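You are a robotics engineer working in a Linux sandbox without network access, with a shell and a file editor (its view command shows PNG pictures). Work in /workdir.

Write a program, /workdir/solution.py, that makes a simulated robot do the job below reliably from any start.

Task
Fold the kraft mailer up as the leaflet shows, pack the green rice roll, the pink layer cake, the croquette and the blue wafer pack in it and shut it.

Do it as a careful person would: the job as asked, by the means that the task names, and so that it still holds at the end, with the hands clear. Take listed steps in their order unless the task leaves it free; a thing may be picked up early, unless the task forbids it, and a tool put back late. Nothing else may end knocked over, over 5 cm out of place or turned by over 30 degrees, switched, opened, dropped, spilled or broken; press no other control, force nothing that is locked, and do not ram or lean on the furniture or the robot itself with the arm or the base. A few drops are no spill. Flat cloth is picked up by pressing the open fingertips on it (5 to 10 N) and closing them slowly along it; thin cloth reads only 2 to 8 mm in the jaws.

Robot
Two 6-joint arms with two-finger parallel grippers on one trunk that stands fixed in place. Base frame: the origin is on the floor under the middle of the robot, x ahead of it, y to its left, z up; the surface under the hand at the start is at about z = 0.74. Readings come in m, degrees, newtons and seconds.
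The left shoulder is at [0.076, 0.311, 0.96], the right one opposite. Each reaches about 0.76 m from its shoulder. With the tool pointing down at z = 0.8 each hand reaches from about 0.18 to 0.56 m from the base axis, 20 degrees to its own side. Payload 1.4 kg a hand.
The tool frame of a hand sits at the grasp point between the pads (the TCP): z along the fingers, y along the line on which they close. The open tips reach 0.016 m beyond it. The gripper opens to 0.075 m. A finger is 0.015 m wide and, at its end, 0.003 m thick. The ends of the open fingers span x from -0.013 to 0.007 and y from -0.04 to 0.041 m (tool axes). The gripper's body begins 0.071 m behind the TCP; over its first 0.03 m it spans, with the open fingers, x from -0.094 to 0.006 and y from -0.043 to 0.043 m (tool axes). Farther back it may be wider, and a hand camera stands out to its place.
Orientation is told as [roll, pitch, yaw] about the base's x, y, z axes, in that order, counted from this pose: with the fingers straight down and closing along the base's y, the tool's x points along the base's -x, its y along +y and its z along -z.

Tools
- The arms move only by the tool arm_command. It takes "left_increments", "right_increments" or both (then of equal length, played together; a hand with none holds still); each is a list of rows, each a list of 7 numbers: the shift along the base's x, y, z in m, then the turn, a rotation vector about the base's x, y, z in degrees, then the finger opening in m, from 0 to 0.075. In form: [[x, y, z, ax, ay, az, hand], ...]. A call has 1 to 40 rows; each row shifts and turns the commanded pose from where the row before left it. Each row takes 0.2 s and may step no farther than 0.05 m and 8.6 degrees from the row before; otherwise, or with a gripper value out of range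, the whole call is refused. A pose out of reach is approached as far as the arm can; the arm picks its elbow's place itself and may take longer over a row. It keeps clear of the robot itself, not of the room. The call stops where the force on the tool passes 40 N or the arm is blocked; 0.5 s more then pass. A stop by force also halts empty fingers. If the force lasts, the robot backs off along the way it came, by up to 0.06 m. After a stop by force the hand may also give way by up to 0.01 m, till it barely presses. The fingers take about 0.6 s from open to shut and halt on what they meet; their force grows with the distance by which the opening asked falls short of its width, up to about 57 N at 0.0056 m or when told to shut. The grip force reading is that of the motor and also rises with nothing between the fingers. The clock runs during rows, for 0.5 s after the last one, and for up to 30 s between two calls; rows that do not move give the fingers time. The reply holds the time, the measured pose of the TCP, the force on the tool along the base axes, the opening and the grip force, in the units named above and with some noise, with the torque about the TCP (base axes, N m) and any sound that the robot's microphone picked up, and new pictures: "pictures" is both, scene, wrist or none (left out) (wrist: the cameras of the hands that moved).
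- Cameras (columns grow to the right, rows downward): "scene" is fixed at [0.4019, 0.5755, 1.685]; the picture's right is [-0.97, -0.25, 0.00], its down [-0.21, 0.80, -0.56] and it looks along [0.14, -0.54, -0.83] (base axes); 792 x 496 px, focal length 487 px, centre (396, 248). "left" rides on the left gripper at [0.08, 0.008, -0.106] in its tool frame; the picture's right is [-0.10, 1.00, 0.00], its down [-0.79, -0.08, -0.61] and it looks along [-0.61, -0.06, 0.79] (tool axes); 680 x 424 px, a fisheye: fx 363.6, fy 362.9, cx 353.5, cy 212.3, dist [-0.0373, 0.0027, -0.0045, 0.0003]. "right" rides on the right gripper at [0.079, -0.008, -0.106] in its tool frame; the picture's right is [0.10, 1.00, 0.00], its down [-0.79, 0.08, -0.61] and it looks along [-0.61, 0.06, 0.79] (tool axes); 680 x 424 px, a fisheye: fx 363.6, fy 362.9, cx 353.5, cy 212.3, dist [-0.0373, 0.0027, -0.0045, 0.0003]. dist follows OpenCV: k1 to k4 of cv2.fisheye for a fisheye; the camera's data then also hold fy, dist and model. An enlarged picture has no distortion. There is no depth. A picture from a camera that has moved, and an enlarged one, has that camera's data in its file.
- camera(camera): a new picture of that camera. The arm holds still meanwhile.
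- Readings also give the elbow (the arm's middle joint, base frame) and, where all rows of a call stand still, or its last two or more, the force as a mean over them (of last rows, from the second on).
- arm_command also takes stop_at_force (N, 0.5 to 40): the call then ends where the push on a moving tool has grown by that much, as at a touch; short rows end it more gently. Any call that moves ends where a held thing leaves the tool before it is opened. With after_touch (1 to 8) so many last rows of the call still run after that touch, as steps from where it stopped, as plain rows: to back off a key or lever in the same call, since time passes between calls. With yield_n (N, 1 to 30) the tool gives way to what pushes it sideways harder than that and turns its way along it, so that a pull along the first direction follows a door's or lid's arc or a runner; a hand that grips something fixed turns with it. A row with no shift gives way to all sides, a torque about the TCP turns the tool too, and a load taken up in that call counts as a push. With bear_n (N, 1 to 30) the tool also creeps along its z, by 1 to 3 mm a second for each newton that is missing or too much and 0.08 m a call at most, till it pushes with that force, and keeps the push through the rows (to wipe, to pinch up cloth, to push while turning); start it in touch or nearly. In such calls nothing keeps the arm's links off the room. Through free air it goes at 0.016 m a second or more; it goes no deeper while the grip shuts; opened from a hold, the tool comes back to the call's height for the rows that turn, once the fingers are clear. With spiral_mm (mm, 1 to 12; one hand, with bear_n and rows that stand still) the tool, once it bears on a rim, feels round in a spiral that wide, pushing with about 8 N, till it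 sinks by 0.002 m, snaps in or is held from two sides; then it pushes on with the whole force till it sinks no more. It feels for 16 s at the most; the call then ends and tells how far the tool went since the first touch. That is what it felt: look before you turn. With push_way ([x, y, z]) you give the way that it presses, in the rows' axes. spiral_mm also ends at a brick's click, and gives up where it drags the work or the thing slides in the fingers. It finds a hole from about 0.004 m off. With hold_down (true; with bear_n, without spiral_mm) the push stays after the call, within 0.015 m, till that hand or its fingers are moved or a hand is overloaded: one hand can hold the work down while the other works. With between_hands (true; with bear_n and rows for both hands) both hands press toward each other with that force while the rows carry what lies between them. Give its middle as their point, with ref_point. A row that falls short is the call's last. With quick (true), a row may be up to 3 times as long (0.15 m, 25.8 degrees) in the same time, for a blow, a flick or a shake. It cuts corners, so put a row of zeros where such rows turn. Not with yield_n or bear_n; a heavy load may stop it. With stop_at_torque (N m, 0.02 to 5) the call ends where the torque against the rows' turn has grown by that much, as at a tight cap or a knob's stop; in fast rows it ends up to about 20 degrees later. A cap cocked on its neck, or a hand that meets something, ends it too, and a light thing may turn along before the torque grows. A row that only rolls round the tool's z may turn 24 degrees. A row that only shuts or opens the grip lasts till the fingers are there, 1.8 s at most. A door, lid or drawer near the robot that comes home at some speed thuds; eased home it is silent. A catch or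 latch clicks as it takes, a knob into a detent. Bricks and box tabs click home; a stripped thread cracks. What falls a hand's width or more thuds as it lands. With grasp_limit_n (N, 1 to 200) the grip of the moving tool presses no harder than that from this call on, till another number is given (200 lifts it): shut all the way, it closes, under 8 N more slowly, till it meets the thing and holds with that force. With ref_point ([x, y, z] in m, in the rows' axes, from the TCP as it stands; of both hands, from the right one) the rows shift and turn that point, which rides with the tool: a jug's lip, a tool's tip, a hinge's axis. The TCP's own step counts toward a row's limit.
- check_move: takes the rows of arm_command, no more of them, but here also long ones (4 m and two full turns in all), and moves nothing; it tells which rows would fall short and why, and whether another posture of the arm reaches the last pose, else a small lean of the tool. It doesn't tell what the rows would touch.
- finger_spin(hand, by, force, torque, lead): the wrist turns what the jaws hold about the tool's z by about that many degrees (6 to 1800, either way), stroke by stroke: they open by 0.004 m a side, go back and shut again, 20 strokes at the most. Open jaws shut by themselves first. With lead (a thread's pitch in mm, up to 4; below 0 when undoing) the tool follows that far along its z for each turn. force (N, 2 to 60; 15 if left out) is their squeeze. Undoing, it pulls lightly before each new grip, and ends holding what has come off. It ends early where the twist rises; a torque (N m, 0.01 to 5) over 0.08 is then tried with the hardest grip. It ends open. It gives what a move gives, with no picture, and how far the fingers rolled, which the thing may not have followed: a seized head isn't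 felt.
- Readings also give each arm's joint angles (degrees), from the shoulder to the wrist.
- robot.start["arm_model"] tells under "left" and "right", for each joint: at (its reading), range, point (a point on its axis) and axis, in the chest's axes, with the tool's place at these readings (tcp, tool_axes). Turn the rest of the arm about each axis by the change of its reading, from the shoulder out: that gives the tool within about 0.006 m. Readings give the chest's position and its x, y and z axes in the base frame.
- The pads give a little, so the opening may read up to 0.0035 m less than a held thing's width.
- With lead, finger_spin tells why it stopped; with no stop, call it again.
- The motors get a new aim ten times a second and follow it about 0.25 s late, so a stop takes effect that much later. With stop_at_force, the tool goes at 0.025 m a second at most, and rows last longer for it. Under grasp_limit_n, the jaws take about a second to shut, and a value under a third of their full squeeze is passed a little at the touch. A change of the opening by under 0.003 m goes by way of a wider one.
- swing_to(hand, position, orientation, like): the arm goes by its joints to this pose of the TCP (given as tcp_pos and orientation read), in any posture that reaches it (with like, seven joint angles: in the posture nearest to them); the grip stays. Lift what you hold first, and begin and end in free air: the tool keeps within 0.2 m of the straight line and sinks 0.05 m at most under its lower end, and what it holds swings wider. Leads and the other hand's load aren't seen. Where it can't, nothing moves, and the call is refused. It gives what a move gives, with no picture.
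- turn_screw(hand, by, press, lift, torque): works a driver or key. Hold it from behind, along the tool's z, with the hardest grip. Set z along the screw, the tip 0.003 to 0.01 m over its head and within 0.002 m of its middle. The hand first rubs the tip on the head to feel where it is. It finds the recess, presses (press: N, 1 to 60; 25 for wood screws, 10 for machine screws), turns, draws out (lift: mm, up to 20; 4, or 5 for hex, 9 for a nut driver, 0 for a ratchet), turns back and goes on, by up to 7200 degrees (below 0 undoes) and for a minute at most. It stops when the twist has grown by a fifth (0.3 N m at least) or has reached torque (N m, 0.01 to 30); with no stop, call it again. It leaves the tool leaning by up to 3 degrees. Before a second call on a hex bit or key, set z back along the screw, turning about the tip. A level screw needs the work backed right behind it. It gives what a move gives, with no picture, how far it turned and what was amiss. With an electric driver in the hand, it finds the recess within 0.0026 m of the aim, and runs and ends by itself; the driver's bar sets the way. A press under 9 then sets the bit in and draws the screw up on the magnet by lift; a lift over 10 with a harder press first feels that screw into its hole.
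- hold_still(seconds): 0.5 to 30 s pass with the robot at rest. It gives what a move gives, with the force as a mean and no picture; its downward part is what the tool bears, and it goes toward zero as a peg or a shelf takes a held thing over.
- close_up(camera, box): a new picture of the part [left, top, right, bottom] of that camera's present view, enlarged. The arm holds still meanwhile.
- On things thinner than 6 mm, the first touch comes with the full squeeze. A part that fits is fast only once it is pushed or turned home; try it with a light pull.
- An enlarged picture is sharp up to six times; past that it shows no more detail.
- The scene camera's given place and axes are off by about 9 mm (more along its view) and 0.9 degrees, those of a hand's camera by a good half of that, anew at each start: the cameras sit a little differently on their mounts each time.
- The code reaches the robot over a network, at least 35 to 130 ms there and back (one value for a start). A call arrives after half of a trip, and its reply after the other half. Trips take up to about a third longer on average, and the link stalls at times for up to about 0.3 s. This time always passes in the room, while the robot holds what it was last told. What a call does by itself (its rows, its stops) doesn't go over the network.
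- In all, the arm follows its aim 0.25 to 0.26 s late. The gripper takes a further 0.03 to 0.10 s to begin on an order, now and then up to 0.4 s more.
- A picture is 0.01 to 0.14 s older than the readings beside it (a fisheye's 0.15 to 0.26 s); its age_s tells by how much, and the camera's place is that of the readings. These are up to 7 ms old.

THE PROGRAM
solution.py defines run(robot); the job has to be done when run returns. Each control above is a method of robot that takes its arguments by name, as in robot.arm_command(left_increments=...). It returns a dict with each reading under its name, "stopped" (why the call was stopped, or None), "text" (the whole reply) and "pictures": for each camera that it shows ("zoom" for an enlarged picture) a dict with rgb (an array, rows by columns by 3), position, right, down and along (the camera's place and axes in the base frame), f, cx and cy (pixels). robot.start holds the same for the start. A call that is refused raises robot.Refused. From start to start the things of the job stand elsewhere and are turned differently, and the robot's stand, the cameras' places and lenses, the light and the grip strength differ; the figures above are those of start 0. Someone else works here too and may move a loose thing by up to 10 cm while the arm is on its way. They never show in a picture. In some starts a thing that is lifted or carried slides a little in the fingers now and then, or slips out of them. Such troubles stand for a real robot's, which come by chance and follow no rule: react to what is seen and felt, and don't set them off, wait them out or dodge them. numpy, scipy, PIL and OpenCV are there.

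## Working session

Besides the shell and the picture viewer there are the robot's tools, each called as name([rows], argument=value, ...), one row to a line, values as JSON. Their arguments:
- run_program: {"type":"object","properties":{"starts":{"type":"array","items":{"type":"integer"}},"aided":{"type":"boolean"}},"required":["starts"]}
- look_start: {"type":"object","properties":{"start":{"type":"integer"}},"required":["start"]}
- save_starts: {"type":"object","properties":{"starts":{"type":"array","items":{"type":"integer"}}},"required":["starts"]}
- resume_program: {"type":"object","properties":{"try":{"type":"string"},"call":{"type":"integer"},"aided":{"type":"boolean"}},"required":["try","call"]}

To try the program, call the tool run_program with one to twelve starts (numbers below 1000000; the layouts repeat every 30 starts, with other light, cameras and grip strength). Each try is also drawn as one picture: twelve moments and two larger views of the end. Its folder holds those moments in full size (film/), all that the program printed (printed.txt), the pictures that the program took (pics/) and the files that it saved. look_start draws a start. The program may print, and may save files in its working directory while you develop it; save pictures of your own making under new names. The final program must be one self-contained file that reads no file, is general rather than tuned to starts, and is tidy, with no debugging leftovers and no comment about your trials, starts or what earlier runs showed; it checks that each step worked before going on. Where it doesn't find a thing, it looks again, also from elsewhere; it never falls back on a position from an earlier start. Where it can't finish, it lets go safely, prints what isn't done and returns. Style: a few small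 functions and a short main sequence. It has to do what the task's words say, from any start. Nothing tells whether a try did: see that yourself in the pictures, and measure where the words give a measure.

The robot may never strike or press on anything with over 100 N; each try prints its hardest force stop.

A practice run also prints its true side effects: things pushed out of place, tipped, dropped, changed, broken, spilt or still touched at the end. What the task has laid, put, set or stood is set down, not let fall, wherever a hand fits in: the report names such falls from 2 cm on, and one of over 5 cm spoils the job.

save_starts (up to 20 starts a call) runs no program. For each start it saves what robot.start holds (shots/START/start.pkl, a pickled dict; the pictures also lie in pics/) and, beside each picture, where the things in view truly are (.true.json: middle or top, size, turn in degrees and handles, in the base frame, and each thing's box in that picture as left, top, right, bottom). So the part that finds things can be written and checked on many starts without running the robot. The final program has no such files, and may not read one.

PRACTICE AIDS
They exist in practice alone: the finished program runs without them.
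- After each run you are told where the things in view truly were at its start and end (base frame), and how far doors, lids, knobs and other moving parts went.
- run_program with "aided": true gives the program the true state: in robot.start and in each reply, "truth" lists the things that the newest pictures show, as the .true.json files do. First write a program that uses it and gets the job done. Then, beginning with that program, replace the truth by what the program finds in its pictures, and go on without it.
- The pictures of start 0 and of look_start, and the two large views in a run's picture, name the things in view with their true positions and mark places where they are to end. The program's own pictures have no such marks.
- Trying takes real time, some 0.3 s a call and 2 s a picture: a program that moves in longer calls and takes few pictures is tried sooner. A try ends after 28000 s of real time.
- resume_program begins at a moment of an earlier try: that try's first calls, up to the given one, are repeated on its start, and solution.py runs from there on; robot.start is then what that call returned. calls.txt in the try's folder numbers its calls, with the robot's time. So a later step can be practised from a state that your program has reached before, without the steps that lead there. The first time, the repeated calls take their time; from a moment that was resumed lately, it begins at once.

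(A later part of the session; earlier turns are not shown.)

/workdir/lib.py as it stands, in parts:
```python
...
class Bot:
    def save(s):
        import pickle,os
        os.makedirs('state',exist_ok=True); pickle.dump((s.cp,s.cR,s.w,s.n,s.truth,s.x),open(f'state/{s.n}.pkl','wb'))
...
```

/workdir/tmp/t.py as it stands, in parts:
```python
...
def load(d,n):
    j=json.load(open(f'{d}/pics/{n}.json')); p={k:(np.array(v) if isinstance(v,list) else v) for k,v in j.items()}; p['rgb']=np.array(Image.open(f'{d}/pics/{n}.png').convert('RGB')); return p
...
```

```bash
cd /workdir; ./lg.sh 124_start141 pack 90 230; cat src/d_rig.py
```

```text
== pack 266
268 l139 r165 0.90 E(440,-4,-91) T-E(-2,7,1)
pick green rice roll 0.06 (array([532.6, 476.1, 753.5]), -40, np.float64(0.98)) [0.52, 0.483, 0.754] 141.0 lean 6
pick green rice roll 0.026 (array([533. , 475.3, 753.5]), -40, np.float64(0.96)) [0.52, 0.483, 0.754] 141.0 lean 13
285 l67 r169 0.68 E(440,-4,-91) T-E(-2,7,1)
289 l82 1.00 E(443,-3,-90) T-E(-5,6,0)
held green rice roll 0.0287 (array([ 2.5, -0.6,  6.5]), -83, np.float64(0.77))
299 l92 1.00 E(444,-5,-89) T-E(-4,6,1)
packed green rice roll (array([-37.2,  30.6,  12. ]), -88, np.float64(0.81))
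pick pink layer cake 0.06 (array([520. , 434.4, 753.5]), -49, np.float64(0.87)) [0.512, 0.443, 0.754] 133.0 lean 0
pick pink layer cake 0.06 (array([520.8, 435.3, 753.5]), -49, np.float64(0.93)) [0.512, 0.443, 0.754] 133.0 lean 0
pick pink layer cake 0.026 (array([521.5, 435.2, 753.5]), -49, np.float64(0.92)) [0.512, 0.443, 0.754] 133.0 lean 0
322 l10 r178 0.55 E(442,-6,-89) T-E(-2,7,1)
326 l101 1.00 E(443,-5,-89) T-E(-3,6,1)
held pink layer cake 0.0313 (array([ 5.1, -1.1,  6.5]), -86, np.float64(0.76))
336 l110 1.00 E(439,-4,-87) T-E(-4,5,1)
packed pink layer cake (array([-40.9, -14.3,  12. ]), -90, np.float64(0.91))
pick blue wafer pack 0.06 (array([ 625.4, -400.1,  753.5]), -49, np.float64(0.81)) [0.636, -0.387, 0.753] 133.0 lean 26
pick blue wafer pack 0.026 (array([ 624.8, -399.7,  753.5]), -49, np.float64(0.79)) [0.636, -0.387, 0.753] 133.0 lean 25
362 l156 r134 0.78 E(435,-8,-87) T-E(-0,9,1)
366 r80 0.97 E(437,-5,-87) T-E(-2,6,1)
held blue wafer pack 0.0331 (array([ 1.6, -1.6,  6.5]), 81, np.float64(0.78))
376 r91 0.98 E(445,-0,-85) T-E(-3,6,1)
packed blue wafer pack (array([22.6, 25.9, 12. ]), 88, np.float64(0.84))
coax croquette [ 694.  -354.2  753.5] [-79.2   5.1   0. ] [ 632.  -348.   753.5]
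pick croquette 0.06 (array([ 625. , -351.3,  753.5]), -57, np.float64(0.99)) [0.634, -0.337, 0.754] 124.0 lean 26
pick croquette 0.026 (array([ 625.3, -350.5,  753.5]), -58, np.float64(0.98)) [0.634, -0.337, 0.754] 124.0 lean 25
408 l141 r89 0.61 E(442,-3,-85) T-E(0,9,1)
412 r49 0.99 E(442,-2,-85) T-E(0,8,1)
held croquette 0.0275 (array([-0.3,  3.9,  6.5]), -86, np.float64(0.62))
  ! 415  the right forearm leant on something, up to 7 N
  ! 416  the right forearm leant on something, up to 6 N
418 r45 0.99 E(444,-2,-83) T-E(0,9,0)
held croquette 0.0275 (array([-0.1,  1.8,  6.5]), -85, np.float64(0.73))
  ! 421  the right forearm leant on something, up to 7 N
  ! 422  the right forearm leant on something, up to 7 N
424 r48 0.99 E(448,-1,-81) T-E(0,10,1)
held croquette 0.0275 (array([1.2, 4.1, 6.5]), -81, np.float64(0.61))
  ! 427  the right forearm leant on something, up to 7 N
  ! 428  the right forearm leant on something, up to 7 N
430 r52 0.99 E(448,-0,-81) T-E(-0,9,1)
held croquette 0.0274 (array([0.1, 0.9, 6.5]), -82, np.float64(0.83))
  ! 433  the right forearm leant on something, up to 7 N
  ! 434  the right forearm leant on something, up to 7 N
RETRY pack the croquette would not go into the box
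452 l137 r180 s137 0.68 E(450,1,-82) T-E(-2,8,2)
454 l139 r179 0.83 E(451,0,-82) T-E(-3,9,2)
pick croquette 0.06 (array([ 622.9, -354.4,  753.5]), -56, np.float64(0.94)) [0.633, -0.341, 0.754] 125.0 lean 25
pick croquette 0.026 (array([ 622.3, -354.1,  753.5]), -57, np.float64(0.93)) [0.633, -0.341, 0.754] 125.0 lean 25
472 l139 r93 0.61 E(451,0,-82) T-E(-3,9,2)
476 r47 0.99 E(448,0,-81) T-E(-0,9,1)
held croquette 0.0268 (array([0.9, 1.7, 6.5]), -82, np.float64(0.81))
  ! 479  the right forearm leant on something, up to 6 N
  ! 480  the right forearm leant on something, up to 7 N
482 r53 0.99 E(448,1,-81) T-E(0,8,1)
held croquette 0.0268 (array([1.6, 1. , 6.5]), -81, np.float64(0.87))
  ! 485  the right forearm leant on something, up to 6 N
  ! 486  the right forearm leant on something, up to 6 N
488 r49 0.99 E(449,1,-80) T-E(-0,9,0)
held croquette 0.0268 (array([1.4, 0.8, 6.5]), -81, np.float64(0.88))
  ! 491  the right forearm leant on something, up to 7 N
  ! 492  the right forearm leant on something, up to 7 N
494 r51 0.99 E(449,2,-80) T-E(-0,8,1)
held croquette 0.0268 (array([1.9, 0.8, 6.5]), -80, np.float64(0.9))
  ! 497  the right forearm leant on something, up to 7 N
  ! 498  the right forearm leant on something, up to 7 N
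RETRY pack the croquette would not go into the box
516 l138 r186 s152 0.68 E(452,2,-81) T-E(-3,8,2)
518 l140 r187 0.85 E(452,1,-82) T-E(-3,9,3)
pick croquette 0.06 (array([ 617.7, -357.1,  753.5]), -53, np.float64(0.94)) [0.628, -0.344, 0.754] 129.0 lean 25
pick croquette 0.026 (array([ 617.7, -357.2,  753.5]), -53, np.float64(0.94)) [0.628, -0.344, 0.754] 129.0 lean 25
536 l127 r92 0.58 E(452,1,-82) T-E(-3,9,3)
540 r45 0.99 E(450,1,-81) T-E(-1,9,2)
held croquette 0.0267 (array([-3.3, -0.4,  6.5]), -83, np.float64(0.96))
  ! 543  the right forearm leant on something, up to 7 N
  ! 544  the right forearm leant on something, up to 6 N
546 r46 0.99 E(450,2,-80) T-E(-1,8,1)
held croquette 0.0267 (array([-2. ,  1.8,  6.5]), -81, np.float64(0.75))
  ! 549  the right forearm leant on something, up to 6 N
  ! 550  the right forearm leant on something, up to 6 N
552 r49 0.99 E(452,6,-79) T-E(-1,9,1)
held croquette 0.0267 (array([-2. ,  1.4,  6.5]), -81, np.float64(0.77))
  ! 555  the right forearm leant on something, up to 7 N
  ! 556  the right forearm leant on something, up to 7 N
558 r49 0.99 E(453,6,-79) T-E(-2,9,2)
held croquette 0.0266 (array([-2.2, -0.6,  6.5]), -81, np.float64(0.94))
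  ! 561  the right forearm leant on something, up to 7 N
  ! 562  the right forearm leant on something, up to 7 N
RETRY pack the croquette would not go into the box
580 l128 r194 s157 0.68 E(455,7,-79) T-E(-4,8,2)
# ---------------------------------------------------------------- moving

class Hand:
    """One arm's readings and the pose that it was last told."""
    LAG = np.radians([0.18, 0.45, 0.42, 0.35, 0.22, 0.22])
    STIFFNESS = np.array([80.0, 80.0, 80.0, 40.0, 12.0, 15.0])
    push = np.zeros(3)

    def __init__(self, name, belief, reply):
        self.name, self.belief, self.chain = name, belief, belief.chains[name]
        self.sense = np.zeros(6)
        self.read(reply)
        self.told_opening = float(np.clip(self.opening, 0, 0.075))
        self.settle()

    def read(self, reply):
        self.q = np.radians(reply[self.name + '_joint angles'])[Chain.JOINTS]
        self.tcp = np.array(reply[self.name + '_tcp_pos'])
        self.tool = Rotation.from_euler('xyz', reply[self.name + '_orientation'], degrees=True).as_matrix() @ DOWN
        self.force = np.array(reply[self.name + '_wrist_force'])  #D
        self.opening, self.squeeze = reply[self.name + '_gripper_width'], reply[self.name + '_grip_force']

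    def settle(self):
        """Take it that the arm has been told to stay where it is."""
        self.told, self.push = (self.tcp, self.tool), np.zeros(3)
        self.aim = self.pose()
        self.aim_q = self.q + self.belief.joint_error(self.name, self.posture())

    def take_back(self, rows, metres, degrees):
        """The first of these last rows fell short by so much and the others were not played. Returns the way lost."""
        goal, (p, R) = self.told[0], self.told
        for row in np.array(rows)[:0:-1]:
            p, R = p - row[:3], turn(-np.radians(row[3:6])) @ R
        self.settle()
        self.told = p - metres * unit(rows[0][:3]), turn(-np.radians(degrees) * unit(rows[0][3:6])) @ R
        return np.linalg.norm(goal - self.told[0])

    def posture(self):
        return np.array([self.q, self.sense])

    def pose(self):
        """Where the point between the fingertips truly is, and the tool's axes."""
        R, t = self.belief.correction(self.name, self.posture())
        return R @ (self.tcp + TIP * self.tool[:, 2]) + t, R @ self.tool

    def reaches(self, tip, R, stretch=0.495):
        """Whether the arm takes this pose with some play left in its joints and the wrist no farther out than so."""
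        q, miss = self.chain.inverse(tip - TIP * R[:, 2], R, self.chain.zero)
        points = self.chain.forward(q)[2]
        spare = np.minimum(q - self.chain.limits[:, 0], self.chain.limits[:, 1] - q).min()
        return miss < 1e-3 and spare > 0.07 and np.linalg.norm(points[3] - points[1]) < stretch

    def within_reach(self, tip, R, stretch=0.475):
        """These axes, leaned towards the shoulder as far as the arm needs to reach tip with a bent elbow."""
        across = np.cross(UP, self.chain.points[1] - tip)
        leaned = (spin(across, lean) @ R for lean in range(0, 66, 3))
        return next((axes for axes in leaned if self.reaches(tip, axes, stretch)), R)

    def steer(self, tip, R, push):
        """The TCP pose to ask for so that the fingertips truly come to tip and push there with a force."""
        q, miss = self.chain.inverse(tip - TIP * R[:, 2], R, self.aim_q)
        if miss > 0.08:
            raise Failed(f'the {self.name} hand cannot reach where it is needed')
        self.sense = np.clip(self.sense + (q - self.aim_q) / np.radians(0.25), -1, 1)
        self.aim, self.aim_q, self.push = (tip, R), q, push
        self.miss = miss  #D
        lean = push @ self.chain.jacobian(q, tip)[:3] / self.STIFFNESS
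        q = q - self.belief.joint_error(self.name, np.array([q, self.sense])) + self.sense * self.LAG + lean
        return self.chain.forward(np.clip(q, *self.chain.limits.T))[:2]

    def row(self, tip, R, opening, push):
        """The row of arm_command that takes the hand there from where it was last told to be."""
        p, R = self.steer(tip, R, push)
        shift, angle = p - self.told[0], np.degrees(rotvec(R @ self.told[1].T))
        cut = min(1.0, 0.049 / (np.linalg.norm(shift) + 1e-9), 8.5 / (np.linalg.norm(angle) + 1e-9))
        self.told = (self.told[0] + cut * shift, turn(np.radians(cut * angle)) @ self.told[1])
        self.told_opening = float(np.clip(opening, 0, 0.075))
        return [*map(float, cut * shift), *map(float, cut * angle), self.told_opening]


class Rig:
    """The robot, moved by where its fingertips are truly to go."""
    clicks = 0
    moving = False

    def __init__(self, robot):
        self.robot = robot
        start = robot.start
        self.belief = Belief({h: Chain(start['arm_model'][h], np.array(start['chest position'])) for h in HANDS})
        self.hands = {h: Hand(h, self.belief, start) for h in HANDS}
        self.gains = {camera: white_balance(picture) for camera, picture in start['pictures'].items()}
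        self.holds, self.packed, self.strokes_back = {}, set(), []
        self.room = (-0.3, 0.3)
        self.lid_hand, self.front_hand = HANDS

    def station(self, half, reach):
        """The x, y and bearing of the place nearest the robot's middle that has so much free table to each side."""
        right, left = self.room
        half = min(half, (left - right) / 2)
        y = np.clip(0.0, right + half, left - half)
        return reach - y * y, y, 95 * y

    def wait(self, seconds):
        self.take(self.robot.hold_still(seconds=seconds))
        self.moving = False

    def take(self, reply):
        for hand in self.hands.values():
            hand.read(reply)
        self.reply = reply  #D
        self.clicks += sum(line.count('click') for line in reply['text'].split('\n') if line.startswith('heard'))
        return reply

    def picture(self, camera):
        """A new picture, taken with the arms at rest since a picture is older than the readings beside it."""
        if self.moving:
            self.wait(0.5)
        picture = dict(self.robot.camera(camera=camera)['pictures'][camera], camera=camera)
        picture['rgb'] = np.clip(picture['rgb'] * self.gains[camera] + 0.5, 0, 255).astype(np.uint8)
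        if camera in HANDS:
            picture['posture'] = self.hands[camera].posture()
        return picture

    def plan(self, goals, speed, turning):
        """The rows, played together, that lead each named hand straight to its (tip, axes, opening, push)."""
        legs, count = {}, 1
        for name, goal in goals.items():
            hand = self.hands[name]
            tip, R, opening, push = (*goal, np.zeros(3))[:4]
            tip, R = hand.aim[0] if tip is None else tip, hand.aim[1] if R is None else R
            swing = rotvec(R @ hand.aim[1].T)
            shift = tip - TIP * R[:, 2] - hand.aim[0] + TIP * hand.aim[1][:, 2]
            count = max(count, np.linalg.norm(shift) / speed, np.degrees(np.linalg.norm(swing)) / turning,
                        np.linalg.norm(push - hand.push) / 5.0)
            legs[name] = (*hand.aim, hand.told_opening, hand.push, tip, swing,
                          hand.told_opening if opening is None else opening, push)
        return [{name: self.hands[name].row(tip0 + s * (tip - tip0), turn(s * swing) @ R0,
                                            opening0 + s * (opening - opening0), push0 + s * (push - push0))
                 for name, (tip0, R0, opening0, push0, tip, swing, opening, push) in legs.items()}
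                for s in np.linspace(0, 1, 1 + int(np.ceil(count - 1e-6)))[1:]]

    def move(self, paths, speed=0.03, turning=7.5, rest=0, **options):
        """Lead each named hand through its list of (tip, axes, opening, push); None keeps what it had.

        The lists are played together. speed and turning are the most for one row.
        """
        rows, legs, before = [], [], {name: dict(vars(self.hands[name])) for name in paths}
        try:
            for k in range(max(len(path) for path in paths.values())):
                rows += self.plan({name: path[min(k, len(path) - 1)] for name, path in paths.items()}, speed, turning)
                legs += [k] * (len(rows) - len(legs))
        except Failed:
            for name in paths:
                vars(self.hands[name]).update(before[name])
            raise
        rows += [{name: [0.0] * 6 + row[6:] for name, row in rows[-1].items()}] * rest
        self.moving = True
        for first in range(0, len(rows), 40):
            chunk = {name + '_increments': [row[name] for row in rows[first:first + 40]] for name in paths}
            reply = self.take(self.robot.arm_command(**chunk, pictures='none', **options))
            short = re.findall(r'(left|right) hand out of reach.*?row (\d+).*?short by ([\d.]+) m and ([\d.]+)', reply['text'])
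            if not reply['stopped'] and not short:
                continue
            last = first + int(re.search(r'row (\d+)|$', reply['stopped'] or 'row ' + short[0][1]).group(1) or 1) - 1
            leg = legs[min(last, len(legs) - 1)]
            for name in paths:
                self.hands[name].told_opening = rows[last][name][6]
            if reply['stopped']:
                for hand in self.hands.values():
                    hand.settle()
                if 'left the tool' not in reply['stopped']:
                    raise Failed('a hand was stopped on its way')
            else:
                leg, lost = leg + 1, {name: (float(m), float(degrees)) for name, _, m, degrees in short}
                off = max(self.hands[name].take_back([row[name] for row in rows[last:]], *lost.get(name, (0, 0)))
                          for name in paths)
                if leg > legs[-1]:
                    if off > 0.035:
                        raise Failed('a hand could not get to where it is needed')
                    return
            return self.move({name: path[min(leg, len(path) - 1):] for name, path in paths.items()},
                             speed, turning, rest, **options)

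    def travel(self, goals):
        """Go straight through free air to a (tip, axes, opening) each, turning the way that the joints allow."""
        paths = {}
        for name, (tip, R, opening) in goals.items():
            hand = self.hands[name]
            q = hand.chain.inverse(tip - TIP * R[:, 2], R, hand.chain.zero)[0]
            count = 1 + int(np.abs(q - hand.aim_q).max() / np.radians(60))
            paths[name] = [(hand.aim[0] + s * (tip - hand.aim[0]), hand.chain.forward(hand.aim_q + s * (q - hand.aim_q))[1],
                            opening) for s in np.arange(1, count) / count] + [(tip, R, opening)]
        self.move(paths, speed=0.045)

    def look(self, *cameras, mm=2.0, unsure=(), guesses=(), lost=False):
        """Bring the belief up to date with new pictures, and return the mailer as it now is."""
        self.belief.loosen(mm, mm / 2)
        self.belief.update([self.picture(camera) for camera in cameras], unsure, guesses, lost)
        return self.belief.card()

    def park(self, *names, x=0.36):
        """Raise hands beside the mailer, with their cameras on it."""
        y = self.belief.card().origin[1]
        self.travel({name: (np.array([x, y + SIDE[name] * 0.25, 0.95]), tool_axes(UP, SIDE[name] * LEFT), 0.075)
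                     for name in names})

    def press_on(self, name, point, axes, force):
        """Set a hand's shut fingertips down on a point and keep them pressing there."""
        self.travel({name: (point + UP * 0.1, axes, 0.0)})
        self.move({name: [(point + UP * 0.012, None, None)]}, speed=0.045)
        self.move({name: [(point - UP * 0.006, None, None)]}, speed=0.004)
        self.move({name: [(point, None, None, -force * UP)]})

    def lift_off(self, name, height=0.1):
        tip = self.hands[name].pose()[0]
        self.move({name: [(tip, None, None), (tip + UP * height, None, None)]}, speed=0.04)

    def riding(self, name, panel):
        """A function that gives, for any state of the mailer, the hand's pose if it keeps its place on a panel."""
        card, k, (tip, axes) = self.belief.card(), NAMES.index(panel), self.hands[name].aim
        tip, axes = (tip - card.t[k]) @ card.R[k], card.R[k].T @ axes
        return lambda card: (card.R[k] @ tip + card.t[k], card.R[k] @ axes, 0.0)
```

```bash
cd /workdir; cat src/k_main.py; cat rr.py; cat mont.py; ls runs/124_start120/ov | tail -60 | tr '\n' ' '; ls runs/124_start120/film
```

```text
# ---------------------------------------------------------------- the job

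STEPS = (look_round, lay_out, crease_front, raise_back, turn_round, raise_front, first_ears, second_ears, first_side,
         second_side, centre_box, pack, clear_lanes, return_trays, right_wing, left_wing, tuck_in, shut_lid)


def let_go(rig):
    """Open both hands, draw them back and up, and see how the mailer stands."""
    troubles = Failed, rig.robot.Refused
    for name, hand in rig.hands.items():
        tip, axes = hand.pose()
        back = np.clip(0.93 - tip[2], 0, 0.08)
        with suppress(*troubles):
            rig.move({name: [(tip, axes, max(hand.opening, 0.012) + 0.012)]}, grasp_limit_n=200, rest=2)
            rig.move({name: [(tip + back * (0.4 * UP - axes[:, 2]), None, None)]}, speed=0.015)
    rig.holds.clear()
    for name in HANDS:
        with suppress(*troubles):
            rig.park(name)
    card = rig.belief.card()
    unrolled = [side for side in 'LR' if card.angle['inner ' + side] < 75]
    loose = [crease for crease in CREASES if crease.startswith(('front', 'back') if unrolled else ('lid', 'tuck', 'wing'))]
    guesses = [dict(zip(side_creases(side), angles)) for side in unrolled for angles in (SPRUNG, (90, 90, 90))]
    for crease in loose:
        rig.belief.doubt(crease, 4)
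    rig.look(*HANDS, 'scene', mm=8, unsure=loose, guesses=guesses, lost=True)


def attempt(rig, step):
    """Do a step, letting go and starting it afresh if it goes wrong. Returns what was wrong in the end, or None."""
    for _ in range(3):
        try:
            return step(rig)
        except (Failed, rig.robot.Refused) as error:
            trouble = error
            log('RETRY', step.__name__, error)  #D
            let_go(rig)
    return trouble


def run(robot):
    rig = Rig(robot)
    for k, step in enumerate(STEPS):
        trouble = attempt(rig, step)
        if trouble:
            print(f'Stopped: {trouble}. Not done:', ', '.join(s.__name__.replace('_', ' ') for s in STEPS[k:]))
            return
    print('The mailer is folded, packed and shut.')
import pickle,glob,sys,numpy as np
np.set_printoptions(precision=1,suppress=True,linewidth=220)
run,h,a,b=sys.argv[1],sys.argv[2],int(sys.argv[3]),int(sys.argv[4])
d=sorted(glob.glob('runs/*'))[-1] if run=='last' else sorted(glob.glob(f'runs/{int(run):03d}_*'))[-1] if run.isdigit() else 'runs/'+run
for n in range(a,b+1):
    try: r=pickle.load(open(f'{d}/rec/{n:04d}.pkl','rb'))
    except FileNotFoundError: continue
    if r['call']=='camera':
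        print(n,'cam',r['kw']['camera'],[(t['name'][:8],t.get('centre'),t.get('yaw')) for t in r.get('truth',[]) if len(sys.argv)>5 and any(w in t['name'] for w in sys.argv[5].split(','))]); continue
    odd=[l for l in r['text'].split('\n') if not l.startswith(('stops so far','clock','left_','right_','left joints','right joints','chest'))]
    print(n,r['clock'],{k[0]:len(v) for k,v in r['kw'].items() if 'incr' in k},np.array(r[h+'_tcp_pos'])*1000,'F',r[h+'_wrist_force'],'w',r[h+'_gripper_width'],r[h+'_grip_force'],r['stopped'] or '',odd or '')
#!/usr/bin/env python3
import sys,glob,os
from tools import *
# usage: mont.py run(or 'last') pattern cols scale [from to]
run=sys.argv[1]
if run=='last': run=sorted(glob.glob('/workdir/runs/*'))[-1]
elif not os.path.isdir(run): run=sorted(glob.glob(f'/workdir/runs/{int(run):03d}_*'))[-1]
fs=sorted(sum([glob.glob(f'{run}/pics/*{p}*.png') if not p.startswith('@') else glob.glob(f'{run}/{p[1:]}*') for p in sys.argv[2].split(',')],[]))
if len(sys.argv)>5: fs=fs[int(sys.argv[5]):int(sys.argv[6])]
print(run,[os.path.basename(f)[:-4] for f in fs])
montage([np.array(Image.open(f).convert('RGB')) for f in fs],int(sys.argv[3]),'/workdir/tmp/v.png',float(sys.argv[4]),[os.path.basename(f)[:-4] for f in fs])
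0124_left.jpg 0130_right.jpg 0145_left.jpg 0145_right.jpg 0145_scene.jpg 0148_left.jpg 0154_right.jpg 0166_left.jpg 0166_right.jpg 0169_left.jpg 0174_right.jpg 0180_right.jpg 0186_right.jpg 0191_left.jpg 0191_right.jpg 0194_right.jpg 0199_left.jpg 0205_left.jpg 0211_left.jpg 0214_left.jpg 0221_right.jpg 0232_right.jpg 0252_left.jpg 0263_left.jpg 0278_left.jpg 0278_right.jpg 0278_scene.jpg 0280_left.jpg 0280_right.jpg 0304_left.jpg 0304_right.jpg 0308_left.jpg 0318_left.jpg 0341_left.jpg 0341_right.jpg 0345_left.jpg 0351_left.jpg 0357_left.jpg 0363_left.jpg 0385_left.jpg 0385_right.jpg 0385_scene.jpg 0387_left.jpg 0387_right.jpg 0406_left.jpg 0406_right.jpg 0406_scene.jpg 0408_left.jpg 0408_right.jpg 0439_left.jpg 0439_right.jpg 0443_right.jpg 0453_right.jpg 0476_left.jpg 0476_right.jpg 0480_right.jpg 0490_right.jpg 0567_left.jpg 0567_right.jpg 0567_scene.jpg 00_0s.png
01_24s.png
02_68s.png
03_104s.png
04_153s.png
05_230s.png
06_349s.png
07_484s.png
08_594s.png
09_658s.png
10_801s.png
11_853s.png
```

```bash
cd /workdir; grep -n "def slanted" -A8 src/*.py; python rr.py 124_start120 left 343 350; python rr.py 124_start141 right 410 417; grep -n "^34[3-9]\|^35" runs/124_start120/calls.txt | head; ls runs/124_start141/film; grep -n "^41[3-6]\|^42[0-2]" runs/124_start141/calls.txt
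```

```text
src/h_sides.py:14:def slanted(card, name, outward, forward):
src/h_sides.py-15-    """The direction that leans from the vertical to the hand's own side and to the box's front by these angles."""
src/h_sides.py-16-    return unit(UP + np.tan(np.radians(outward)) * card.way(-SIDE[name], 0) + np.tan(np.radians(forward)) * card.way(0, -1))
src/h_sides.py-17-
src/h_sides.py-18-
src/h_sides.py-19-def fold_ear(rig, name, wall, most=172):
src/h_sides.py-20-    """Sweep the ear on this hand's side of the front or back wall round, nearly flat against that wall."""
src/h_sides.py-21-    card, back = rig.belief.card(), wall == 'back'
src/h_sides.py-22-    own, ear = card.way(-SIDE[name], 0), f'{wall} ear {LETTER[name]}'
343 583.0 {'l': 4} [429.   39.6 852.7] F [-5.3, 3.4, -0.8] w 0.0333 15.1  
344 584.1 {} [428.7  39.1 852.9] F [-2.4, 1.3, -1.0] w 0.0333 14.8  
345 cam left []
346 585.2 {'l': 1} [430.7  31.2 838.8] F [-0.8, 1.4, 2.1] w 0.0333 14.9  
347 586.9 {'l': 5} [435.3  29.4 811. ] F [0.3, -0.1, 1.4] w 0.0333 15.6  
348 588.3 {'l': 4} [454.1  16.9 805.3] F [0.4, 0.3, 3.7] w 0.0333 15.5  ['the left forearm leant on something, up to 5 N']
349 589.5 {'l': 3} [436.3  39.6 857.4] F [-1.2, -1.4, -1.2] w 0.0332 15.0  ['the left forearm leant on something, up to 5 N']
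350 590.6 {} [436.2  39.6 857.5] F [0.7, -0.5, -1.3] w 0.0332 15.3  
410 648.7 {'r': 5} [421.4 -23.2 848.4] F [-5.3, -3.8, -0.3] w 0.0275 9.1  
411 649.8 {} [421.  -22.6 848.6] F [-1.7, -2.5, -0.6] w 0.0275 9.1  
412 cam right []
413 650.8 {'r': 1} [424.  -35.6 832.7] F [0.5, 0.8, 1.1] w 0.0275 9.1  
414 652.5 {'r': 5} [433.7 -29.5 809.5] F [3.6, 2.5, 2.0] w 0.0275 9.1  
415 653.9 {'r': 4} [454.4 -16.8 803.8] F [-2.5, -1.3, 5.8] w 0.0275 8.8  ['the right forearm leant on something, up to 7 N']
416 655.0 {'r': 3} [423.1 -20.7 852.3] F [-1.3, -2.3, -2.1] w 0.0275 8.8  ['the right forearm leant on something, up to 6 N']
417 656.1 {} [423.1 -20.7 852.4] F [0.8, -0.1, -0.1] w 0.0275 8.9  
35:35 57.7 s arm_command
343:343 583.0 s arm_command
344:344 584.1 s hold_still
345:345 584.2 s camera
346:346 585.2 s arm_command
347:347 586.9 s arm_command
348:348 588.3 s arm_command
349:349 589.5 s arm_command
350:350 590.6 s hold_still
351:351 590.7 s camera
00_0s.png
01_28s.png
02_67s.png
03_102s.png
04_172s.png
05_273s.png
06_421s.png
07_533s.png
08_610s.png
09_698s.png
10_779s.png
11_860s.png
413:413 650.8 s arm_command
414:414 652.5 s arm_command
415:415 653.9 s arm_command
416:416 655.0 s arm_command
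420:420 658.9 s arm_command
421:421 660.3 s arm_command
422:422 661.6 s arm_command
```

```bash
cd /workdir; grep -l "forearm leant" runs/*/log.txt | tail -30; cat src/b_card.py | sed -n 1,143p
```

```text
runs/072_start3/log.txt
runs/075_start22/log.txt
runs/075_start29/log.txt
runs/080_start22/log.txt
runs/080_start23/log.txt
runs/080_start25/log.txt
runs/080_start3/log.txt
runs/080_start8/log.txt
runs/084_start25/log.txt
runs/084_start27/log.txt
runs/092_start34/log.txt
runs/092_start35/log.txt
runs/092_start55/log.txt
runs/092_start57/log.txt
runs/097_start34/log.txt
runs/097_start35/log.txt
runs/097_start57/log.txt
runs/103_start68/log.txt
runs/107_start89/log.txt
runs/121_start124/log.txt
runs/124_start120/log.txt
runs/124_start128/log.txt
runs/124_start137/log.txt
runs/124_start141/log.txt
runs/124_start147/log.txt
# ---------------------------------------------------------------- the mailer

def mirrored(half):
    return half + [(-u, v) for u, v in half[::-1] if u]


def die_cut():
    """Each panel's parent, a point on its crease, the way it points from there, and its outline."""
    panels = {
        'base': (None, (0, 0), (0, 1), mirrored([(91.7, -58), (91.7, 58)])),
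        'front': ('base', (0, -58), (0, -1),
                  mirrored([(0, -108.5), (5, -109.5), (9.2, -113.6), (11, -118.9), (89.4, -118.9), (89.4, -58)])),
        'back': ('base', (0, 58), (0, 1), mirrored([(89.4, 58), (89.4, 120)])),
        'lid': ('back', (0, 120), (0, 1), mirrored([(83.3, 120), (83.3, 233.8)])),
        'tuck': ('lid', (0, 233.8), (0, 1),
                 mirrored([(79.5, 233.8), (79.5, 267), (78, 276.5), (72.6, 284.6), (65.9, 289.1), (58.2, 290.7)])),
    }
    ear = [(89.4, 59.7), (139, 59.7), (142.8, 64), (142.8, 101.7), (118, 115.8), (89.4, 117.8)]
    for s, side in ((-1, 'L'), (1, 'R')):
        for name, parent, outline in (
                ('front ear', 'front', [(u, -v) for u, v in ear]),
                ('back ear', 'back', ear),
                ('outer', 'base', [(91.7, -58), (153.7, -58), (153.7, 58), (91.7, 58)]),
                ('top', 'outer ' + side, [(153.7, -55.5), (158.6, -55.3), (158.6, 55.3), (153.7, 55.5)]),
                ('inner', 'top ' + side, [(158.6, -55.3), (218.2, -52.3), (218.2, -41), (220.2, -40), (220.2, -21),
                                          (218.2, -20), (218.2, 20), (220.2, 21), (220.2, 40), (218.2, 41),
                                          (218.2, 52.3), (158.6, 55.3)]),
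                ('wing', 'lid', [(83.3, 122.2), (92, 123.3), (100.4, 127), (110.2, 134), (121, 145.4),
                                 (129.2, 156.4), (137.3, 169.5), (137.3, 209.5), (83.3, 229.5)])):
            panels[f'{name} {side}'] = (parent, (s * outline[0][0], 0), (s, 0), [(s * u, v) for u, v in outline])
    return panels


PANELS = die_cut()
NAMES = list(PANELS)
CREASES = NAMES[1:]
HALF_CARD = 0.0008
HUB = (0, 56)


def rim_samples(step=6.0):
    """Points along every panel's rim in the flat blank, their outward directions, and their panels."""
    points, normals, owners = [], [], []
    for k, (_, _, _, outline) in enumerate(PANELS.values()):
        corners = np.array(outline, float)
        sense = np.sign(cv2.contourArea(corners.astype(np.float32), True))
        for a, b in zip(corners, np.roll(corners, -1, 0)):
            n = int(np.linalg.norm(b - a) / step + 0.4)
            for i in range(n):
                points.append([*(a + (b - a) * (i + 0.5) / n), 0.0])
                normals.append(sense * unit([b[1] - a[1], a[0] - b[0], 0.0]))
                owners.append(k)
    return np.array(points) / 1000, np.array(normals), np.array(owners)


def panel_map():
    """The number of the panel at each half millimetre of the flat blank, or -1."""
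    image = np.full((1200, 1200), -1, np.int16)
    for k, (_, _, _, outline) in enumerate(PANELS.values()):
        cv2.fillPoly(image, [np.round((np.array(outline) + 300) * 2).astype(np.int32)], k)
    return image


def lineage():
    """Which creases carry which panels."""
    table = np.zeros((len(NAMES), len(CREASES)), bool)
    for k, name in enumerate(NAMES):
        while name != 'base':
            table[k, CREASES.index(name)] = True
            name = PANELS[name][0]
    return table


RIM, RIM_OUT, RIM_PANEL = rim_samples()
PANEL_MAP = panel_map()
CARRIES = lineage()


class Card:
    """The mailer at a given place (x, y, yaw) with given crease angles, in radians."""

    def __init__(self, state):
        self.origin = np.array([state[0], state[1], TABLE])
        self.yaw = np.degrees(state[2])
        self.axes = turn(UP * state[2])
        self.angle = dict(zip(CREASES, np.degrees(state[3:])))
        R, t, self.pivots, self.hinges = [self.axes], [self.origin + UP * HALF_CARD], [], []
        for name, angle in zip(CREASES, state[3:]):
            parent, point, way, _ = PANELS[name]
            k = NAMES.index(parent)
            point, axis = np.array([*point, 0.0]) / 1000, np.array([way[1], -way[0], 0.0])
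            r = turn(axis * angle)
            self.pivots.append(R[k] @ point + t[k])
            self.hinges.append(R[k] @ axis)
            R.append(R[k] @ r)
            t.append(self.pivots[-1] - R[-1] @ point)
        self.R, self.t = np.array(R), np.array(t)

    def at(self, u, v, z):
        return self.origin + self.axes @ np.array([u, v, z]) / 1000

    def way(self, u, v):
        return self.axes @ unit([u, v, 0])

    def local(self, point):
        return 1000 * (point - self.origin) @ self.axes

    def near(self, x, y, yaw):
        return np.linalg.norm(self.origin[:2] - [x, y]) < 0.03 and abs(wrap(self.yaw - yaw)) < 10

    def on(self, panel, u, v, lift=0.0):
        """Where a point of the flat blank now is; lift is towards the panel's inner face."""
        k = NAMES.index(panel)
        return self.R[k] @ np.array([u, v, lift]) / 1000 + self.t[k]

    def rim(self):
        R = self.R[RIM_PANEL]
        return (np.einsum('nij,nj->ni', R, RIM) + self.t[RIM_PANEL], np.einsum('nij,nj->ni', R, RIM_OUT), R[:, :, 2])

    def clears(self, tip, axes, margin=0.012):
        """Whether the body and the camera of a gripper in this pose stay clear of the mailer."""
        rim = (self.rim()[0] - tip) @ axes
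        return not (np.abs(rim - [0.003, 0, -0.16]) < np.array([0.097, 0.043, 0.073]) + margin).all(1).any()

    def hit(self, eye, directions):
        """The first panel that each ray meets (-1 for none), and how far off."""
        eyes = np.einsum('kji,kj->ki', self.R, eye - self.t)
        d = np.einsum('kji,nj->kni', self.R, directions)
        reach = -eyes[:, None, 2] / np.where(np.abs(d[..., 2]) < 1e-9, 1e-9, d[..., 2])
        cell = np.clip((eyes[:, None, :2] + reach[..., None] * d[..., :2]) * 2000 + 600.5, 0, 1199).astype(int)
        inside = (PANEL_MAP[cell[..., 1], cell[..., 0]] == np.arange(len(NAMES))[:, None]) & (reach > 0)
        reach = np.where(inside, reach, np.inf)
        return np.where(inside.any(0), reach.argmin(0), -1), reach.min(0)

    def motion(self, points, panels):
        """How points of the given panels move with the place and with each crease."""
        J = np.zeros((len(points), 3 + len(CREASES), 3))
        J[:, 0, 0] = J[:, 1, 1] = 1.0
        J[:, 2] = np.cross(UP, points - self.origin)
        J[:, 3:] = np.cross(self.hinges, points[:, None] - np.array(self.pivots)) * CARRIES[panels][..., None]
        return J
```

```bash
cd /workdir; python - <<'E'
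from PIL import Image
a=Image.open('runs/124_start120/film/08_594s.png').convert('RGB'); b=Image.open('runs/124_start141/film/09_698s.png').convert('RGB')
print(a.size,b.size)
im=Image.new('RGB',(a.width*2,a.height)); im.paste(a,(0,0)); im.paste(b,(a.width,0)); im.save('tmp/v.png')
E
for r in 128 137 147; do grep -B3 -A2 "forearm leant" runs/124_start$r/log.txt | cut -c1-200 | head -14; echo; done; python - <<'E'
import pickle
r=pickle.load(open('/workdir/runs/124_start120/rec/0348.pkl','rb')); print(r['text'])
r=pickle.load(open('/workdir/runs/124_start141/rec/0415.pkl','rb')); print(r['text'])
E
```

```text
(640, 400) (640, 400)
== raise_back 79
83 l136 r126 0.97 E(370,-31,174) T-E(1,-1,-0)
94 l62 r72 0.97 E(370,-26,174) T-E(3,-2,-1) front 30/28 back 6/5 lid 6/6
  ! 95  the left forearm leant on something, up to 8 N
  ! 96  the left forearm leant on something, up to 6 N
  ! 97  the left forearm leant on something, up to 4 N
103 l85 r102 1.00 E(369,-25,174) T-E(4,-3,-1) back 83/82
== turn_round 103

  MISS 71 right 0.005 [-22.  64.  59.  88.  42. -39.]
75 l146 r139 0.93 E(415,5,-177) T-E(-7,-1,-0)
86 l71 r60 0.98 E(415,8,-177) T-E(-5,0,-0) front 31/29 back 6/4 lid 6/7
  ! 87  the left forearm leant on something, up to 5 N
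  ! 88  the left forearm leant on something, up to 4 N
95 l91 r86 1.00 E(414,9,-177) T-E(-5,-1,-0) back 83/81
== turn_round 95

== raise_back 70
74 l153 r121 0.89 E(373,-30,-180) T-E(-5,-0,-0)
85 l65 r69 0.92 E(371,-28,-180) T-E(-3,0,-0) front 30/28 back 6/4 lid 6/8
  ! 86  the left forearm leant on something, up to 5 N
  ! 87  the left forearm leant on something, up to 5 N
94 l90 r132 1.00 E(372,-26,-180) T-E(-4,-1,-0) back 83/83 lid 2/2
== turn_round 94

clock: 588.3
left_tcp_pos: [0.4541, 0.0169, 0.8053]
left_orientation: [14.4, -26.9, -94.5]
left_wrist_force: [0.4, 0.3, 3.7]
left_wrist_torque: [-0.18, -0.25, -0.05]
left_gripper_width: 0.0333
left_grip_force: 15.5
left_joint angles: [34.7, 38.4, 0.0, 96.8, 18.0, 75.3, -52.8]
left_elbow: [0.2109, 0.1942, 1.1676]
right_tcp_pos: [0.3608, -0.2576, 0.9702]
right_orientation: [-0.5, 2.8, 90.1]
right_wrist_force: [0.8, 0.3, -0.7]
right_wrist_torque: [0.03, -0.05, -0.02]
right_gripper_width: 0.0749
right_grip_force: 0.0
right_joint angles: [17.5, 9.2, 0.0, 97.3, 73.8, 92.8, -72.6]
right_elbow: [0.1204, -0.2841, 1.2208]
left joints allow a turn about the tool's z of: [60.0, -180.0]
the left forearm leant on something, up to 5 N
chest position: [-0.0001, -0.0001, 0.96]
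chest axes: [[1.0, 0.0, 0.0001], [0.0, 1.0, 0.0], [-0.0001, 0.0, 1.0]]
stops so far: 1, the hardest at 40 N
clock: 653.9
left_tcp_pos: [0.3538, 0.2536, 0.9706]
left_orientation: [-1.8, 2.9, -91.2]
left_wrist_force: [1.2, -0.6, 0.0]
left_wrist_torque: [0.02, -0.06, 0.03]
left_gripper_width: 0.0744
left_grip_force: 0.1
left_joint angles: [18.4, 9.8, 0.0, 96.6, 76.1, 92.2, -72.7]
left_elbow: [0.1219, 0.2803, 1.2197]
right_tcp_pos: [0.4544, -0.0168, 0.8038]
right_orientation: [-16.3, -24.3, 104.6]
right_wrist_force: [-2.5, -1.3, 5.8]
right_wrist_torque: [0.2, -0.36, -0.04]
right_gripper_width: 0.0275
right_grip_force: 8.8
right_joint angles: [34.8, 39.0, 0.0, 95.9, 20.5, 74.2, -62.8]
right_elbow: [0.2126, -0.1944, 1.1661]
right joints allow a turn about the tool's z of: [190.0, -50.0]
the right forearm leant on something, up to 7 N
chest position: [0.0, 0.0001, 0.9599]
chest axes: [[1.0, 0.0, 0.0001], [0.0, 1.0, 0.0], [-0.0001, 0.0, 1.0]]
stops so far: 1, the hardest at 40 N
```

View /workdir/tmp/v.png

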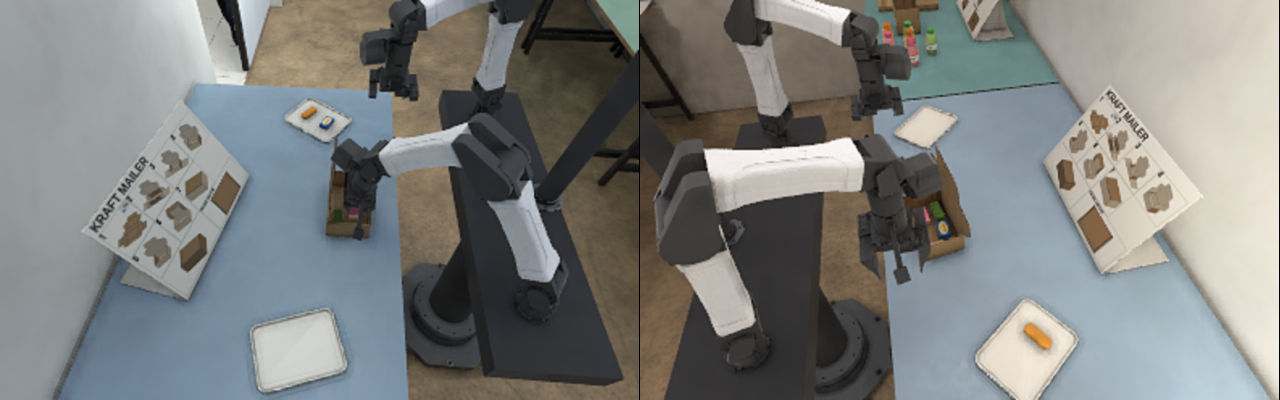

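```bash
cd /workdir; sed -n 1,138p src/a_geom.py; sed -n 1,60p dev.py
```

```text
"""Fold the kraft mailer, pack the four snacks in it and shut it.

Lengths on the mailer are in millimetres in its own frame: u along the front wall, v from the
front wall towards the lid, z up from the table. All else is in metres in the robot's base frame.
"""
import re
from contextlib import suppress

import cv2
import numpy as np
from scipy.spatial.transform import Rotation

TABLE = 0.74
HANDS = ('left', 'right')
SIDE = {'left': 1, 'right': -1}
AHEAD, LEFT, UP = np.eye(3)
DOWN = np.diag([-1.0, 1.0, -1.0])
TIP = 0.016


class Failed(Exception):
    """A step could not be brought off."""


# ---------------------------------------------------------------- geometry

def turn(vector):
    return Rotation.from_rotvec(np.asarray(vector, float)).as_matrix()


def spin(axis, degrees):
    axis = np.asarray(axis, float)
    return turn(axis / np.linalg.norm(axis) * np.radians(degrees))


def rotvec(matrix):
    return Rotation.from_matrix(matrix).as_rotvec()


def unit(v):
    v = np.asarray(v, float)
    return v / (np.linalg.norm(v, axis=-1, keepdims=True) + 1e-12)


def wrap(degrees):
    return (degrees + 180.0) % 360.0 - 180.0


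def leaning(way, degrees):
    """The direction that leans from the vertical towards a level way by so much."""
    return UP * np.cos(np.radians(degrees)) + unit(way) * np.sin(np.radians(degrees))


def tool_axes(wrist, camera):
    """The tool's axes when, seen from the fingertips, the wrist and the hand camera lie in these directions."""
    z = -unit(wrist)
    x = unit(camera - (camera @ z) * z)
    return np.array([x, np.cross(z, x), z]).T


def project(cam, points):
    d = np.asarray(points) - cam['position']
    x, y, z = d @ cam['right'], d @ cam['down'], d @ cam['along']
    if cam.get('model') == 'fisheye':
        r = np.hypot(x, y) + 1e-12
        t = np.arctan2(r, z)
        scale = t * np.polyval([*cam['dist'][::-1], 1.0], np.minimum(t * t, 2.0)) / r
    else:
        scale = 1.0 / np.maximum(z, 1e-3)
    return np.stack([cam['cx'] + cam['f'] * x * scale, cam['cy'] + cam.get('fy', cam['f']) * y * scale], -1)


def rays(cam, pixels):
    pixels = np.asarray(pixels, float)
    x = (pixels[..., 0] - cam['cx']) / cam['f']
    y = (pixels[..., 1] - cam['cy']) / cam.get('fy', cam['f'])
    z = np.ones_like(x)
    if cam.get('model') == 'fisheye':
        t = d = np.hypot(x, y) + 1e-12
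        for _ in range(8):
            t = d / np.polyval([*cam['dist'][::-1], 1.0], t * t)
        x, y, z = x / d * np.sin(t), y / d * np.sin(t), np.cos(t)
    return unit(np.stack([x, y, z], -1) @ np.array([cam['right'], cam['down'], cam['along']]))


def on_plane(cam, pixels, z):
    d = rays(cam, pixels)
    return cam['position'] + d * ((z - cam['position'][2]) / np.minimum(d[..., 2:], -1e-3))


def sample(image, pixels):
    """Bilinear values of a picture at pixel places of any shape; zero outside it."""
    xy = np.asarray(pixels, np.float32)
    flat = xy.reshape(-1, 2) - 0.5
    flat = np.concatenate([flat, np.zeros((-len(flat) % 512 or 512, 2), np.float32)]).reshape(-1, 512, 2)
    values = cv2.remap(image, flat, None, cv2.INTER_LINEAR, borderMode=cv2.BORDER_CONSTANT)
    return values.reshape((-1,) + image.shape[2:])[:xy.size // 2].reshape(xy.shape[:-1] + image.shape[2:])


class Chain:
    """The kinematics of one arm."""
    JOINTS = [0, 1, 3, 4, 5, 6]

    def __init__(self, model, chest):
        self.zero = np.radians(model['at'])[self.JOINTS]
        self.limits = np.radians(model['range'])[self.JOINTS]
        self.limits[2, 0] = np.radians(15)
        self.points = np.array(model['point'])[self.JOINTS] + chest
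        self.axes = unit(np.array(model['axis'])[self.JOINTS])
        self.tcp = np.array(model['tcp']) + chest
        self.tool = Rotation.from_matrix(np.array(model['tool_axes']).T).as_matrix()

    def forward(self, q):
        """TCP, tool axes, and a point on and the direction of each joint's axis."""
        R, t, points, axes = np.eye(3), np.zeros(3), [], []
        for point, axis, r in zip(self.points, self.axes, turn(self.axes * (q - self.zero)[:, None])):
            points.append(R @ point + t)
            axes.append(R @ axis)
            t, R = R @ (point - r @ point) + t, R @ r
        return R @ self.tcp + t, R @ self.tool, np.array(points), np.array(axes)

    def jacobian(self, q, point):
        _, _, points, axes = self.forward(q)
        return np.vstack([np.cross(axes, point - points).T, axes.T])

    def inverse(self, p, R, q):
        """Joint angles for a pose, searched from q, and by how far they miss it."""
        for _ in range(50):
            p0, R0, points, axes = self.forward(q)
            error = np.r_[p - p0, 0.2 * rotvec(R @ R0.T)]
            if np.linalg.norm(error) < 2e-5:
                break
            J = np.vstack([np.cross(axes, p0 - points).T, 0.2 * axes.T])
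            step = np.linalg.solve(J.T @ J + 1e-4 * np.eye(6), J.T @ error)
            q = np.clip(q + step * min(1.0, 0.4 / (np.abs(step).max() + 1e-12)), *self.limits.T)
        return q, np.linalg.norm(error)


"""loads the parts of the program into one namespace"""
import glob as _g
for _f in sorted(_g.glob('/workdir/src/*.py')):
    exec(compile(open(_f).read(),_f,'exec'),globals())
np.set_printoptions(precision=1,suppress=True,linewidth=220)
def tag(r,name,key=None):
    p=dict(r['pictures'][key or name],camera=name)
    if name in HANDS: p['q']=np.radians(r[name+'_joint angles'])[Chain.JOINTS]
    return p
def toolR(o): return Rotation.from_euler('xyz',o,degrees=True).as_matrix()@DOWN
def overlay(bel,pic,trace=True):
    im=pic['rgb'].copy(); cam,_=bel.camera(pic); card=bel.card()
    P,_,_=card.rim(); d=P-cam['position']; L=np.linalg.norm(d,axis=1)
    vis=card.hit(cam['position'],d/L[:,None])[1]>L-0.003
    for a in project(cam,P[vis&(d@cam['along']>0.02)]): cv2.circle(im,(int(a[0]),int(a[1])),1,(255,0,0),-1)
    if trace and (getattr(bel,'trace',None) or {}).get(pic['camera']):
        for a,g in zip(*bel.trace[pic['camera']][1:]): cv2.circle(im,(int(a[0]),int(a[1])),1,(0,255,0) if g else (255,255,0),-1)
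    return im
import pickle,os,time
from PIL import Image
class Proxy:
    """counts calls, keeps replies and the truth, saves the state for resuming"""
    def __init__(s,robot): s.r=robot; s.start=robot.start; s.n=0; s.truth={}; s.seen={}; s.Refused=robot.Refused; s.rig=None; s.note(robot.start)
    def note(s,r):
        if r.get('pictures') and r.get('truth'):
            s.seen={t['name'].replace('kraft mailer ',''):t for t in r['truth']}; s.truth.update(s.seen)
    def __getattr__(s,k):
        if k.startswith('__'): raise AttributeError(k)
        def f(**kw):
            r=getattr(s.r,k)(**kw); s.n+=1; s.note(r)
            os.makedirs('rec',exist_ok=True); pickle.dump(dict(r,call=k,kw=kw),open(f'rec/{s.n:04d}.pkl','wb'))
            odd=[l for l in r['text'].split('\n') if not l.startswith(('stops so far','clock','left_','right_','left joints','right joints','chest'))]
            if k not in('camera','close_up') and ([l for l in odd if not l.startswith('hardest press')] or r['stopped']): log('  !',s.n,(r['stopped'] or '')[:90],' | '.join(l for l in odd if not l.startswith(('hardest press','stopped in')))[:130])
            return r
        return f
def checkpoint(rig,name=''):
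    px=rig.robot; rig.robot=None; os.makedirs('ck',exist_ok=True)
    pickle.dump((rig,px.n,px.truth),open(f'ck/{px.n}.pkl','wb')); rig.robot=px
    if name: print('== ck',px.n,name,'t=%.0f'%rig.reply['clock'])
def begin(robot,resume=None):
    px=Proxy(robot)
    if resume:
        rig,px.n,px.truth=pickle.load(open(_g.glob(f'/workdir/runs/{resume[0]:03d}_*/ck/{resume[1]}.pkl')[0],'rb')); rig.robot=px
        return rig
    return Rig(px)
def short(n): return ''.join(w[0] for w in n.split())
TRUE={'front wall':'front','back wall':'back','lid':'lid','tuck flap':'tuck'}
for _s,_S in (('left','L'),('right','R')):
    for _a,_b in (('front ear','front ear'),('back ear','back ear'),('outer wall','outer'),('wall top','top'),('inner wall','inner'),('lid wing','wing')): TRUE[f'{_s} {_a}']=f'{_b} {_S}'
def ang(rig):
    s=rig.robot.seen; m=s.get('kraft mailer',{})
    print('    T',m.get('centre'),m.get('yaw'),m.get('tilt'),{TRUE[n]:t['now'] for n,t in s.items() if 'now' in t and abs(t['now'])>0.5})
def adopt(rig,place=False):
    """copy the true crease angles (and place) into the belief"""
    b=rig.belief
    for n,t in rig.robot.seen.items():
        if 'now' in t: b.expect(TRUE[n],t['now'],0.3)
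def hold(card,yaw,*tilts):
    """tool down with the camera towards azimuth yaw of the box frame, then tilted about box axes"""
    R=spin(UP,yaw-180)@DOWN
```

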